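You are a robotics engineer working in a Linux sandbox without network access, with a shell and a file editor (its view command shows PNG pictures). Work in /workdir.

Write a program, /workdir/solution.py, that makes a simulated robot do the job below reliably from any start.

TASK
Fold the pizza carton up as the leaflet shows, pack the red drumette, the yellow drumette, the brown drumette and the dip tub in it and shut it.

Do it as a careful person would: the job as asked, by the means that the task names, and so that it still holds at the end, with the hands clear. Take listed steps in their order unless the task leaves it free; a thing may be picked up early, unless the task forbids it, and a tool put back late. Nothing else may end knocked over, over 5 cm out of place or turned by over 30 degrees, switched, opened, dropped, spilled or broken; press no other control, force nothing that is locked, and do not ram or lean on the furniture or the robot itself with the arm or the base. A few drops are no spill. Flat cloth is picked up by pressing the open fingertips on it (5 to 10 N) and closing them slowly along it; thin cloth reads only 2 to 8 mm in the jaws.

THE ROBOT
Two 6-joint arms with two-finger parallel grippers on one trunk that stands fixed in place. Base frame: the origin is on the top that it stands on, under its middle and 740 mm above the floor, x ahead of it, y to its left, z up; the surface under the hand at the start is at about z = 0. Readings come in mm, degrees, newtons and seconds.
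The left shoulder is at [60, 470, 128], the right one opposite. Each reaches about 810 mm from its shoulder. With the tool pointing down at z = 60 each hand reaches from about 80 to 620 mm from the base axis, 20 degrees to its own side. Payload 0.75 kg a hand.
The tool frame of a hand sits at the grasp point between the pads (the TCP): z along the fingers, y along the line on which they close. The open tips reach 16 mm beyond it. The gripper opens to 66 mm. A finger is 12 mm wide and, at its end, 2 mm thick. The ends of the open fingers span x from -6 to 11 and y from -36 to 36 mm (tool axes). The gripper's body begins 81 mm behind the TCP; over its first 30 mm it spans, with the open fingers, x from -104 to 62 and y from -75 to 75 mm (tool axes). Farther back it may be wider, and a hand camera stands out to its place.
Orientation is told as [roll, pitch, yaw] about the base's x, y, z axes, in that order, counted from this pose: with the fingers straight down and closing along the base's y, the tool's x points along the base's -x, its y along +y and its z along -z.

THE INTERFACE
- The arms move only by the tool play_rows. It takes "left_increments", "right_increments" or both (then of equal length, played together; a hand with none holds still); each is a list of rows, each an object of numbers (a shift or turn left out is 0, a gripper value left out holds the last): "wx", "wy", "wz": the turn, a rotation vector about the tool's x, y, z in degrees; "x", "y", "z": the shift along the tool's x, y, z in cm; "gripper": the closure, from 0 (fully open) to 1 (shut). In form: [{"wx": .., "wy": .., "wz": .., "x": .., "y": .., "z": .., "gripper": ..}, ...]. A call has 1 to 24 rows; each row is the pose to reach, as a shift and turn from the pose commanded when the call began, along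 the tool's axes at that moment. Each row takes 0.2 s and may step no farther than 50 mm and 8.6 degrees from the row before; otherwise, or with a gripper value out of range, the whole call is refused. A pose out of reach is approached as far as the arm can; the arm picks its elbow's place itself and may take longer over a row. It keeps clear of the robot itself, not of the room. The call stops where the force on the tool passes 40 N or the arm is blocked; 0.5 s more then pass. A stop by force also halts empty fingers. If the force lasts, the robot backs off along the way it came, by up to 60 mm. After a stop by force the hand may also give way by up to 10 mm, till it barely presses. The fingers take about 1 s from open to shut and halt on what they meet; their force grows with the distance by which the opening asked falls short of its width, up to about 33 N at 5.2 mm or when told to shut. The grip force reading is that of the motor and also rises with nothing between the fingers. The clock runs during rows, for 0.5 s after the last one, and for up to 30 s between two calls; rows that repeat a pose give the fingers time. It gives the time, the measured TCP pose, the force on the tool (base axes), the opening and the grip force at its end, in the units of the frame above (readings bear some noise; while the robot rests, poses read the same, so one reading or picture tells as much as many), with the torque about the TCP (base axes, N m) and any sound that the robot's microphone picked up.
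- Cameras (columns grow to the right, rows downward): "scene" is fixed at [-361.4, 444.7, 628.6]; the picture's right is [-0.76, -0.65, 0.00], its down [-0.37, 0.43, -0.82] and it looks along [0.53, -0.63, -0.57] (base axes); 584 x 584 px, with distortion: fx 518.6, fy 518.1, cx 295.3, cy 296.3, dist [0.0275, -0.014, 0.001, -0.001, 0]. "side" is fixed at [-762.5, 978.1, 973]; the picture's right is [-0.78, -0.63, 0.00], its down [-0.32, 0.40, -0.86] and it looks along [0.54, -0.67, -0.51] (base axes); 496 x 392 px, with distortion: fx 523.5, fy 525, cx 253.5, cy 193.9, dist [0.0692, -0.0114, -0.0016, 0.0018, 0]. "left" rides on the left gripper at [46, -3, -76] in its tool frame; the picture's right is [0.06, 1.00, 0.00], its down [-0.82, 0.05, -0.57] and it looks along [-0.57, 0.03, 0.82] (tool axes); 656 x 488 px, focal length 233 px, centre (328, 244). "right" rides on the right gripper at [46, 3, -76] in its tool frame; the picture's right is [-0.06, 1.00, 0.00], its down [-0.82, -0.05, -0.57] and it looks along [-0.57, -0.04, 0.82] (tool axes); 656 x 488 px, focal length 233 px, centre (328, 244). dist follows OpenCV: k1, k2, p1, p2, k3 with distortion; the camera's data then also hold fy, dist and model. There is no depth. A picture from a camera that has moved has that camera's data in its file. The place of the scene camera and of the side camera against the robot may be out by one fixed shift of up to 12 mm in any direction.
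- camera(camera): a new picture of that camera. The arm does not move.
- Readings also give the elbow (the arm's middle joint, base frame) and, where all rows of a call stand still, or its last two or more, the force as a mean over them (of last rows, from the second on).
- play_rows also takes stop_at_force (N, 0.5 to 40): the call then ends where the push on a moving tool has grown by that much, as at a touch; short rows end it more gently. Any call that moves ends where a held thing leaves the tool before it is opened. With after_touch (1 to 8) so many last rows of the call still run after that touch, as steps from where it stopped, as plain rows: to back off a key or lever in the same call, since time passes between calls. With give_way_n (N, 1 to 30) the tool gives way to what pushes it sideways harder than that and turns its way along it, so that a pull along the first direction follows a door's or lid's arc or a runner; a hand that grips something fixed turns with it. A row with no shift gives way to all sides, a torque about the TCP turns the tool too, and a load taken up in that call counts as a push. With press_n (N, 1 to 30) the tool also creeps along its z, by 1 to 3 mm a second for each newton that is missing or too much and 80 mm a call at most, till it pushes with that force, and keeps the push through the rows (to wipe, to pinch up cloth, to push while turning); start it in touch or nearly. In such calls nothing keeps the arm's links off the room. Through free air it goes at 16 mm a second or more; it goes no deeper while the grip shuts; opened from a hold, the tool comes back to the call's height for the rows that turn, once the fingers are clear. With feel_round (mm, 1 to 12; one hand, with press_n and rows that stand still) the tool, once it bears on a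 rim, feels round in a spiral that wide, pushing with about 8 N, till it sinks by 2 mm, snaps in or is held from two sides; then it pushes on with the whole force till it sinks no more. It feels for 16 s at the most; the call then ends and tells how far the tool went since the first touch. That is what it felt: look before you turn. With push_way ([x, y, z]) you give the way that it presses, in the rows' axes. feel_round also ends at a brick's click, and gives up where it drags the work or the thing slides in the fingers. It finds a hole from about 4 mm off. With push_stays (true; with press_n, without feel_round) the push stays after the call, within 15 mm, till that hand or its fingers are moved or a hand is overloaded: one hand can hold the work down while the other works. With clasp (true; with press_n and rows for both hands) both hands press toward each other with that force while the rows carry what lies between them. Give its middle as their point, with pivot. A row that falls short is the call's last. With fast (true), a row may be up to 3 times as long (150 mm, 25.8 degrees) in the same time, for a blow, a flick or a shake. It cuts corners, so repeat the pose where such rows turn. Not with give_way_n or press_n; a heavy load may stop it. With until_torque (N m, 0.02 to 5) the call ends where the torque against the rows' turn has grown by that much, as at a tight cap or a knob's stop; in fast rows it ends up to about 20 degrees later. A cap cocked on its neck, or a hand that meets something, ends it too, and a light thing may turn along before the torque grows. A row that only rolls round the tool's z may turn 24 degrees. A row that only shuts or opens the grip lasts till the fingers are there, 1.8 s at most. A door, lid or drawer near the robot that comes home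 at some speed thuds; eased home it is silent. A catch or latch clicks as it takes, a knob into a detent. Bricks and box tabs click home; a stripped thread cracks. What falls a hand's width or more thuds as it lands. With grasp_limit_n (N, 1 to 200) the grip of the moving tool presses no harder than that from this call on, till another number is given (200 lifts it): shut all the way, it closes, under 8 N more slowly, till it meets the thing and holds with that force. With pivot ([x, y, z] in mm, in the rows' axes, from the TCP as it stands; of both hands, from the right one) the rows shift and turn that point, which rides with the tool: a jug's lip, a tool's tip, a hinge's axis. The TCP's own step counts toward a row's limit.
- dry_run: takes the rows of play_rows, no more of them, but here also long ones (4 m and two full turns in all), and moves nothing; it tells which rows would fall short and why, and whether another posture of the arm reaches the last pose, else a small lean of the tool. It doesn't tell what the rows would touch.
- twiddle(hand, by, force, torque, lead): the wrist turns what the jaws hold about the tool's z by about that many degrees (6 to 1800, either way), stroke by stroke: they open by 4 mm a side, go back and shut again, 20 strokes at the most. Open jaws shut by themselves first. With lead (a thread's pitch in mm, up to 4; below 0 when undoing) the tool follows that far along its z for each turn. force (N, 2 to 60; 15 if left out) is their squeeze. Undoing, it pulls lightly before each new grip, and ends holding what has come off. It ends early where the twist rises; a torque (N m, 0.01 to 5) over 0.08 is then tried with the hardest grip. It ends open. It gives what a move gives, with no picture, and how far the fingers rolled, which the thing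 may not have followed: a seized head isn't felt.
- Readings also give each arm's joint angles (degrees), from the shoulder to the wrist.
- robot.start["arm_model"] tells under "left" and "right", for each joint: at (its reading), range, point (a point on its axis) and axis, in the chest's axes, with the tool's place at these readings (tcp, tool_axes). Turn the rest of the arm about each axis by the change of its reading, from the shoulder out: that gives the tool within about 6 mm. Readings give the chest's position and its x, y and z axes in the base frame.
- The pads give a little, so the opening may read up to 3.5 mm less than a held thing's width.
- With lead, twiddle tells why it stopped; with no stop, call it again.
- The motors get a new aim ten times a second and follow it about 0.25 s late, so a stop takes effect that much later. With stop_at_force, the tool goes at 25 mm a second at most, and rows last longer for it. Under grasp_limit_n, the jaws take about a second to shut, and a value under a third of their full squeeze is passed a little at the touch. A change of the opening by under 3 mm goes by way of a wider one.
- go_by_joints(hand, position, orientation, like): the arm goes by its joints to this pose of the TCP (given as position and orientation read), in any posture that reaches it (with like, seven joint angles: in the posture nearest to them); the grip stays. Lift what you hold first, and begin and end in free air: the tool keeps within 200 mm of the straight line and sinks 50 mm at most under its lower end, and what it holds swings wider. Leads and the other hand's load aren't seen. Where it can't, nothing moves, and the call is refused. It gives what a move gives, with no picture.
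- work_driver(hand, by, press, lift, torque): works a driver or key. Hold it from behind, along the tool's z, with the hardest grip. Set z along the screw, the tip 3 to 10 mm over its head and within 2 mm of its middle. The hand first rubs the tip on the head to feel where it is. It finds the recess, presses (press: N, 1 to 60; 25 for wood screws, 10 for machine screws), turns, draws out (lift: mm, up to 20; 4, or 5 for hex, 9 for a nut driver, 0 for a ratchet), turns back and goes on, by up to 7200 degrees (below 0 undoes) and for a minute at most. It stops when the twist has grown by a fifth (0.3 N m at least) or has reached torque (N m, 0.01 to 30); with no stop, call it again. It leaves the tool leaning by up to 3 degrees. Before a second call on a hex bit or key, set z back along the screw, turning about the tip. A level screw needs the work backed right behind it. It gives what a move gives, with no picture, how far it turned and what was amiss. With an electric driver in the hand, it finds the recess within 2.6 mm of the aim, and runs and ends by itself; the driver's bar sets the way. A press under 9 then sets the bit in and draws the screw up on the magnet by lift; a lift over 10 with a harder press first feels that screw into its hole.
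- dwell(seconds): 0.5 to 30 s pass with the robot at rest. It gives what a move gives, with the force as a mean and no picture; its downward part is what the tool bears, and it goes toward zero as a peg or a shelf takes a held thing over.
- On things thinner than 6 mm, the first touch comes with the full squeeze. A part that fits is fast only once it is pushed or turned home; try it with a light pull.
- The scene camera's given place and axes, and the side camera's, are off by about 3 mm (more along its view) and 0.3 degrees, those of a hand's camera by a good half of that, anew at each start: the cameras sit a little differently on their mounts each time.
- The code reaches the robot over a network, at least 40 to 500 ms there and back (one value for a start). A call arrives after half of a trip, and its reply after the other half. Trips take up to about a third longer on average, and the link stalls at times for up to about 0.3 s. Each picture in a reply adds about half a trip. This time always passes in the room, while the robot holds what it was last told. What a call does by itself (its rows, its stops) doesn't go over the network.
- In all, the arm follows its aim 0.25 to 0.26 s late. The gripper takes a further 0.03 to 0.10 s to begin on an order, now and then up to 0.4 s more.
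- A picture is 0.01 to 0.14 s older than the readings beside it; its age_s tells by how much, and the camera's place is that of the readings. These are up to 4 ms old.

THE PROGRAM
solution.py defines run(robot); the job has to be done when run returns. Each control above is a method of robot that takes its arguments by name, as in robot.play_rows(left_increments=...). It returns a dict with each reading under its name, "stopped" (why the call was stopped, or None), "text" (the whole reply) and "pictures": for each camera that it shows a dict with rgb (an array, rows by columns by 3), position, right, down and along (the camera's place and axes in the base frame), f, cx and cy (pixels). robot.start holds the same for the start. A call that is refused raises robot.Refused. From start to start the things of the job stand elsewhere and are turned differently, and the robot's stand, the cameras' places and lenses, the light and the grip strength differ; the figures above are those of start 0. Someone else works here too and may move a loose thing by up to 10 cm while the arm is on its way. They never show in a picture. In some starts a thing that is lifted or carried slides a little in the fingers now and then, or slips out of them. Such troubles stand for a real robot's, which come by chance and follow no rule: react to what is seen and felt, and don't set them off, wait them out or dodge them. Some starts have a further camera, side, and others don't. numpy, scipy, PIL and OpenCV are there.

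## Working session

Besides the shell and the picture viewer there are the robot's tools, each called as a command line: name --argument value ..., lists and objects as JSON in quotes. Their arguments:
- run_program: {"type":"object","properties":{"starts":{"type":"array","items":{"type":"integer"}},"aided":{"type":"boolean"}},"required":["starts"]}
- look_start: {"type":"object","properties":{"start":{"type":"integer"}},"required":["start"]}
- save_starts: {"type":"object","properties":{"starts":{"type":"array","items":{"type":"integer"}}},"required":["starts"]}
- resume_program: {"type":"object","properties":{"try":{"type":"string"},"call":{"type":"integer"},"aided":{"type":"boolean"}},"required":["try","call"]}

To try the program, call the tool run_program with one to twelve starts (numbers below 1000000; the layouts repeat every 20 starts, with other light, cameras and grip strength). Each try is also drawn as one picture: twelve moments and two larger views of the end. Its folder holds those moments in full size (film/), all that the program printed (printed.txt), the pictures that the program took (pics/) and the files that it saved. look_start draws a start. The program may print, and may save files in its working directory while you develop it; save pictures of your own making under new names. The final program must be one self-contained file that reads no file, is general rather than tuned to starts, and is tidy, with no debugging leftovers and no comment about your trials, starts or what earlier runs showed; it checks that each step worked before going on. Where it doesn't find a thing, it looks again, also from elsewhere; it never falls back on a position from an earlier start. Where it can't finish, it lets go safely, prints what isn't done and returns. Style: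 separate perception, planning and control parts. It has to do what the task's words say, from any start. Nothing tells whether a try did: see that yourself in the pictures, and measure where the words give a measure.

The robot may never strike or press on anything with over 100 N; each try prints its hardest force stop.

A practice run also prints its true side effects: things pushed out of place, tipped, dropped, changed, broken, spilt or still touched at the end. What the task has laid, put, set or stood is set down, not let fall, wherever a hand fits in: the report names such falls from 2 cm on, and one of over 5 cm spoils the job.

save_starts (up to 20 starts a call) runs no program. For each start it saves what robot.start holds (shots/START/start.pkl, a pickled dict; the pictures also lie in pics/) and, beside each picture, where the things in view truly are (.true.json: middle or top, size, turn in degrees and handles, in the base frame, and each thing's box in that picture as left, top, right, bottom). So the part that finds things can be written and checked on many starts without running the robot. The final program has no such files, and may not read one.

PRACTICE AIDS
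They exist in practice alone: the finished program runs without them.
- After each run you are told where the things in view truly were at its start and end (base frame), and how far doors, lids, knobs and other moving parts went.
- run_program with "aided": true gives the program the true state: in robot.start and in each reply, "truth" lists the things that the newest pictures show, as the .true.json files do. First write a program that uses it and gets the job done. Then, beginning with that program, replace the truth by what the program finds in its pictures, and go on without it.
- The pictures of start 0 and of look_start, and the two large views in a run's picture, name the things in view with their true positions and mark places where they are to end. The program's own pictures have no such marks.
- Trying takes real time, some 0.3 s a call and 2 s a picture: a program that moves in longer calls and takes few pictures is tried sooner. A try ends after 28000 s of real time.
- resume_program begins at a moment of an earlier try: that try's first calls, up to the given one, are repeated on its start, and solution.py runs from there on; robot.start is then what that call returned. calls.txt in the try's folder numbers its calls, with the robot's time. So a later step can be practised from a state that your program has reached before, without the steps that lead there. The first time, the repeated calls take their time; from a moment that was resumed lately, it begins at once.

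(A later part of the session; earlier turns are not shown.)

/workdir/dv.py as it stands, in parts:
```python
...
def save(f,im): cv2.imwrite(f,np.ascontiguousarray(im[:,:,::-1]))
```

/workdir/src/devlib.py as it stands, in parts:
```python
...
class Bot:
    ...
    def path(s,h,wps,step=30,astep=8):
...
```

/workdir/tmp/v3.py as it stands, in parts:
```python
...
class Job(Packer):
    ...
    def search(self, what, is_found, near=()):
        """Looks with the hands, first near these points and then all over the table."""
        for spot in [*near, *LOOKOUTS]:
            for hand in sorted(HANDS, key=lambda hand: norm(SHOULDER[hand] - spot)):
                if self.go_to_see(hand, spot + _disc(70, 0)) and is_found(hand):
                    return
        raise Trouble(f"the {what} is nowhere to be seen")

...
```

```bash
cd /workdir && cat > tmp/fin.py <<'EOF'
import glob,os,re
from PIL import Image,ImageDraw
def hands(s):
    f=[p for p in glob.glob(f'runs/109_start{s}/pics/*') if re.search(r'(left|right)\.(png|jpg)$',p)]
    return sorted(f,key=lambda p:int(os.path.basename(p).split('_')[0]))
def sheet(files,cols,w,out):
    h=w*3//4; im=Image.new('RGB',(cols*w,-(-len(files)//cols)*h))
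    for i,p in enumerate(files):
        t=Image.open(p).convert('RGB').resize((w,h)); ImageDraw.Draw(t).text((3,3),p.split('/')[1][-3:]+' '+os.path.basename(p),fill=(255,255,0))
        im.paste(t,(i%cols*w,i//cols*h))
    im.save(out)
sheet(hands(214)[-18:]+hands(216)[-18:],6,270,'tmp/fin_a.png')
sheet([p for s in range(210,220) for p in hands(s)[-2:]],5,330,'tmp/fin_b.png')
EOF
timeout 60 python tmp/fin.py
```

```text
(no output)
```

View /workdir/tmp/fin_a.png

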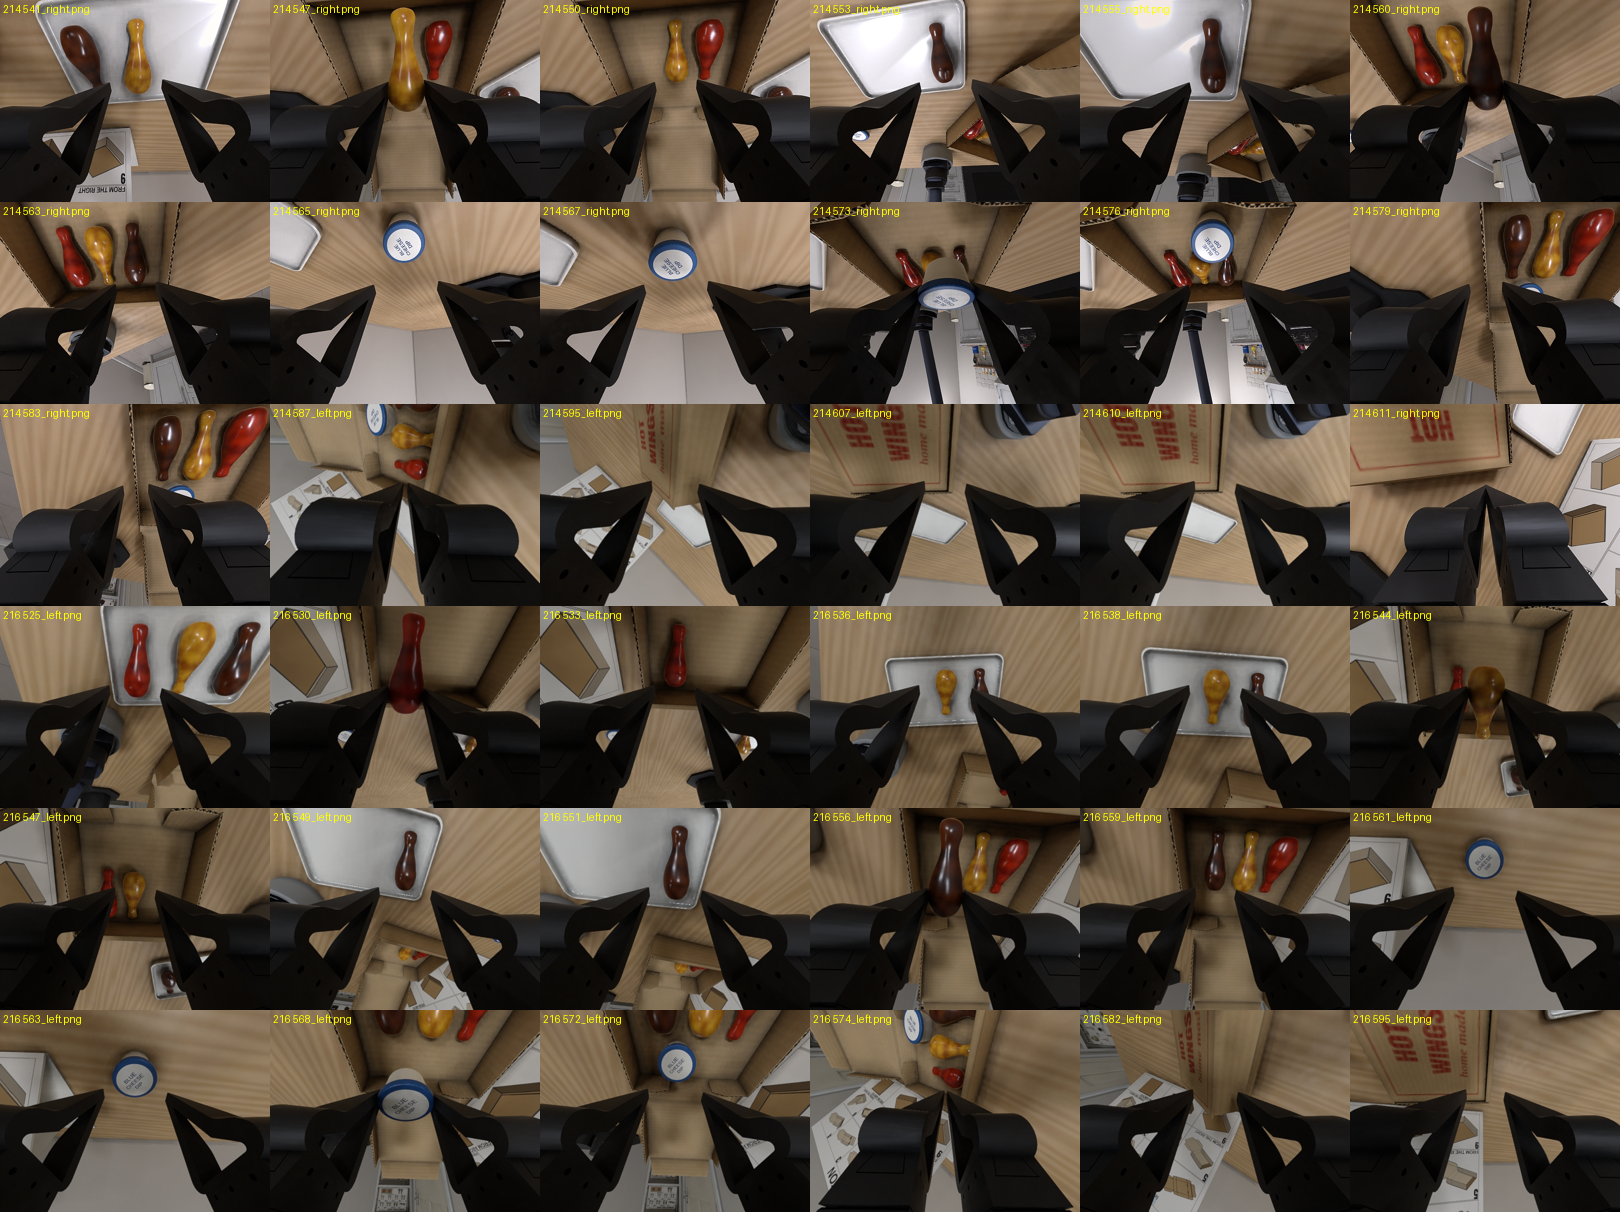

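View /workdir/tmp/fin_b.png

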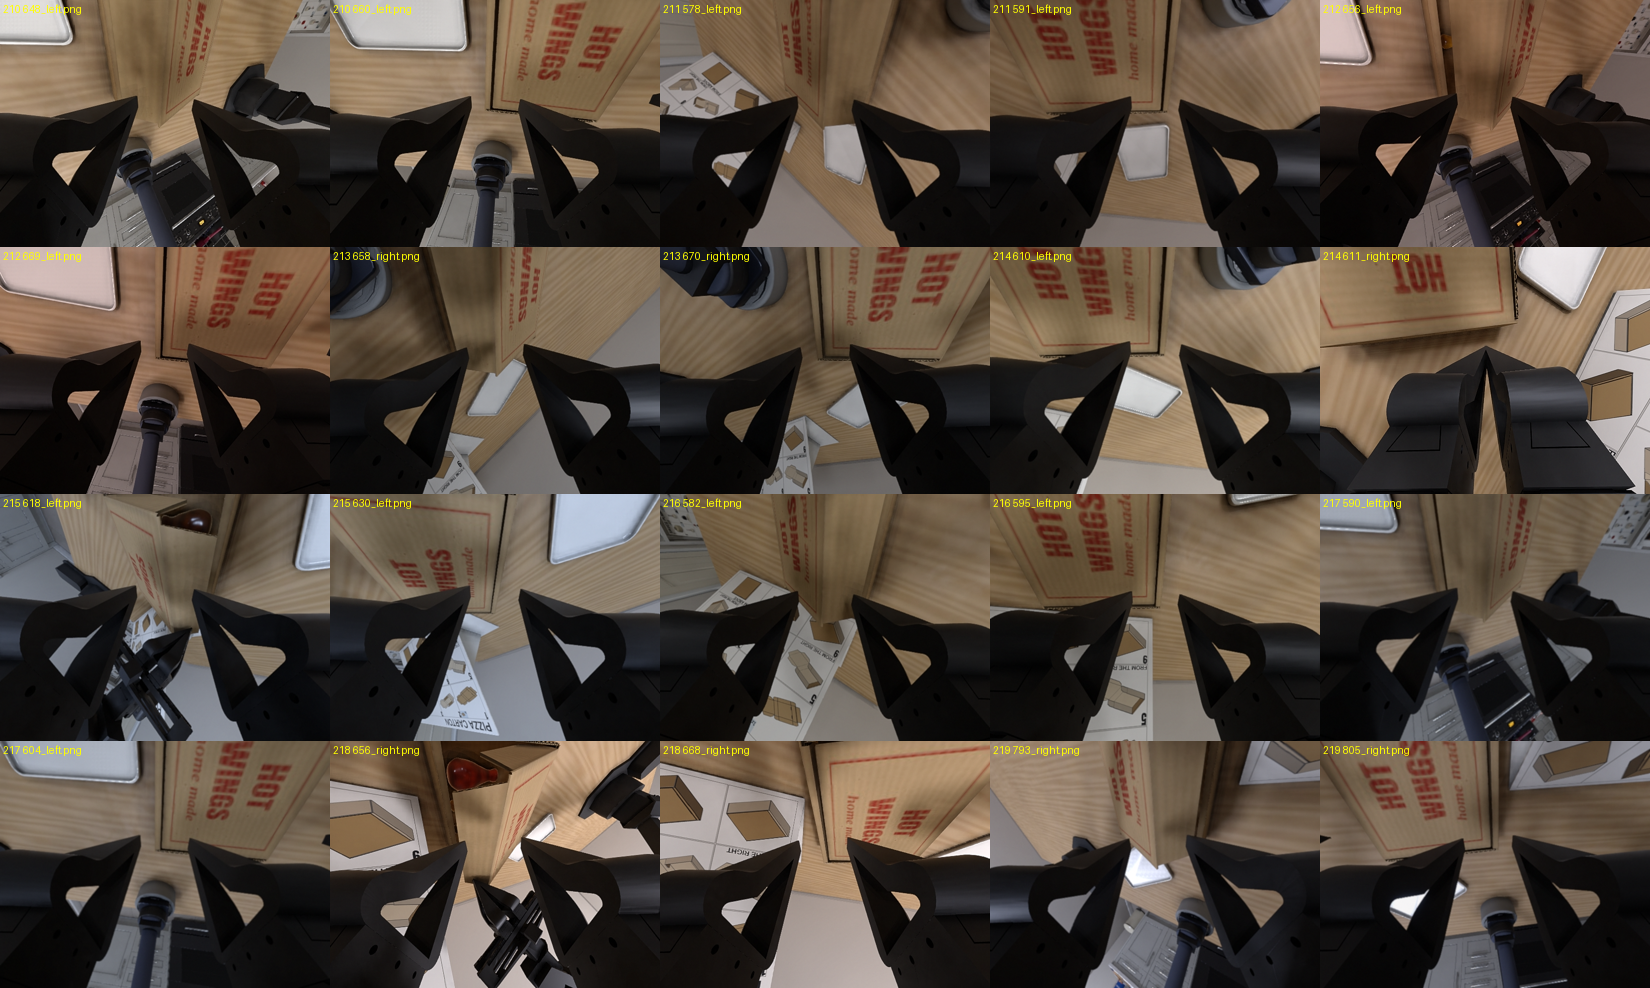

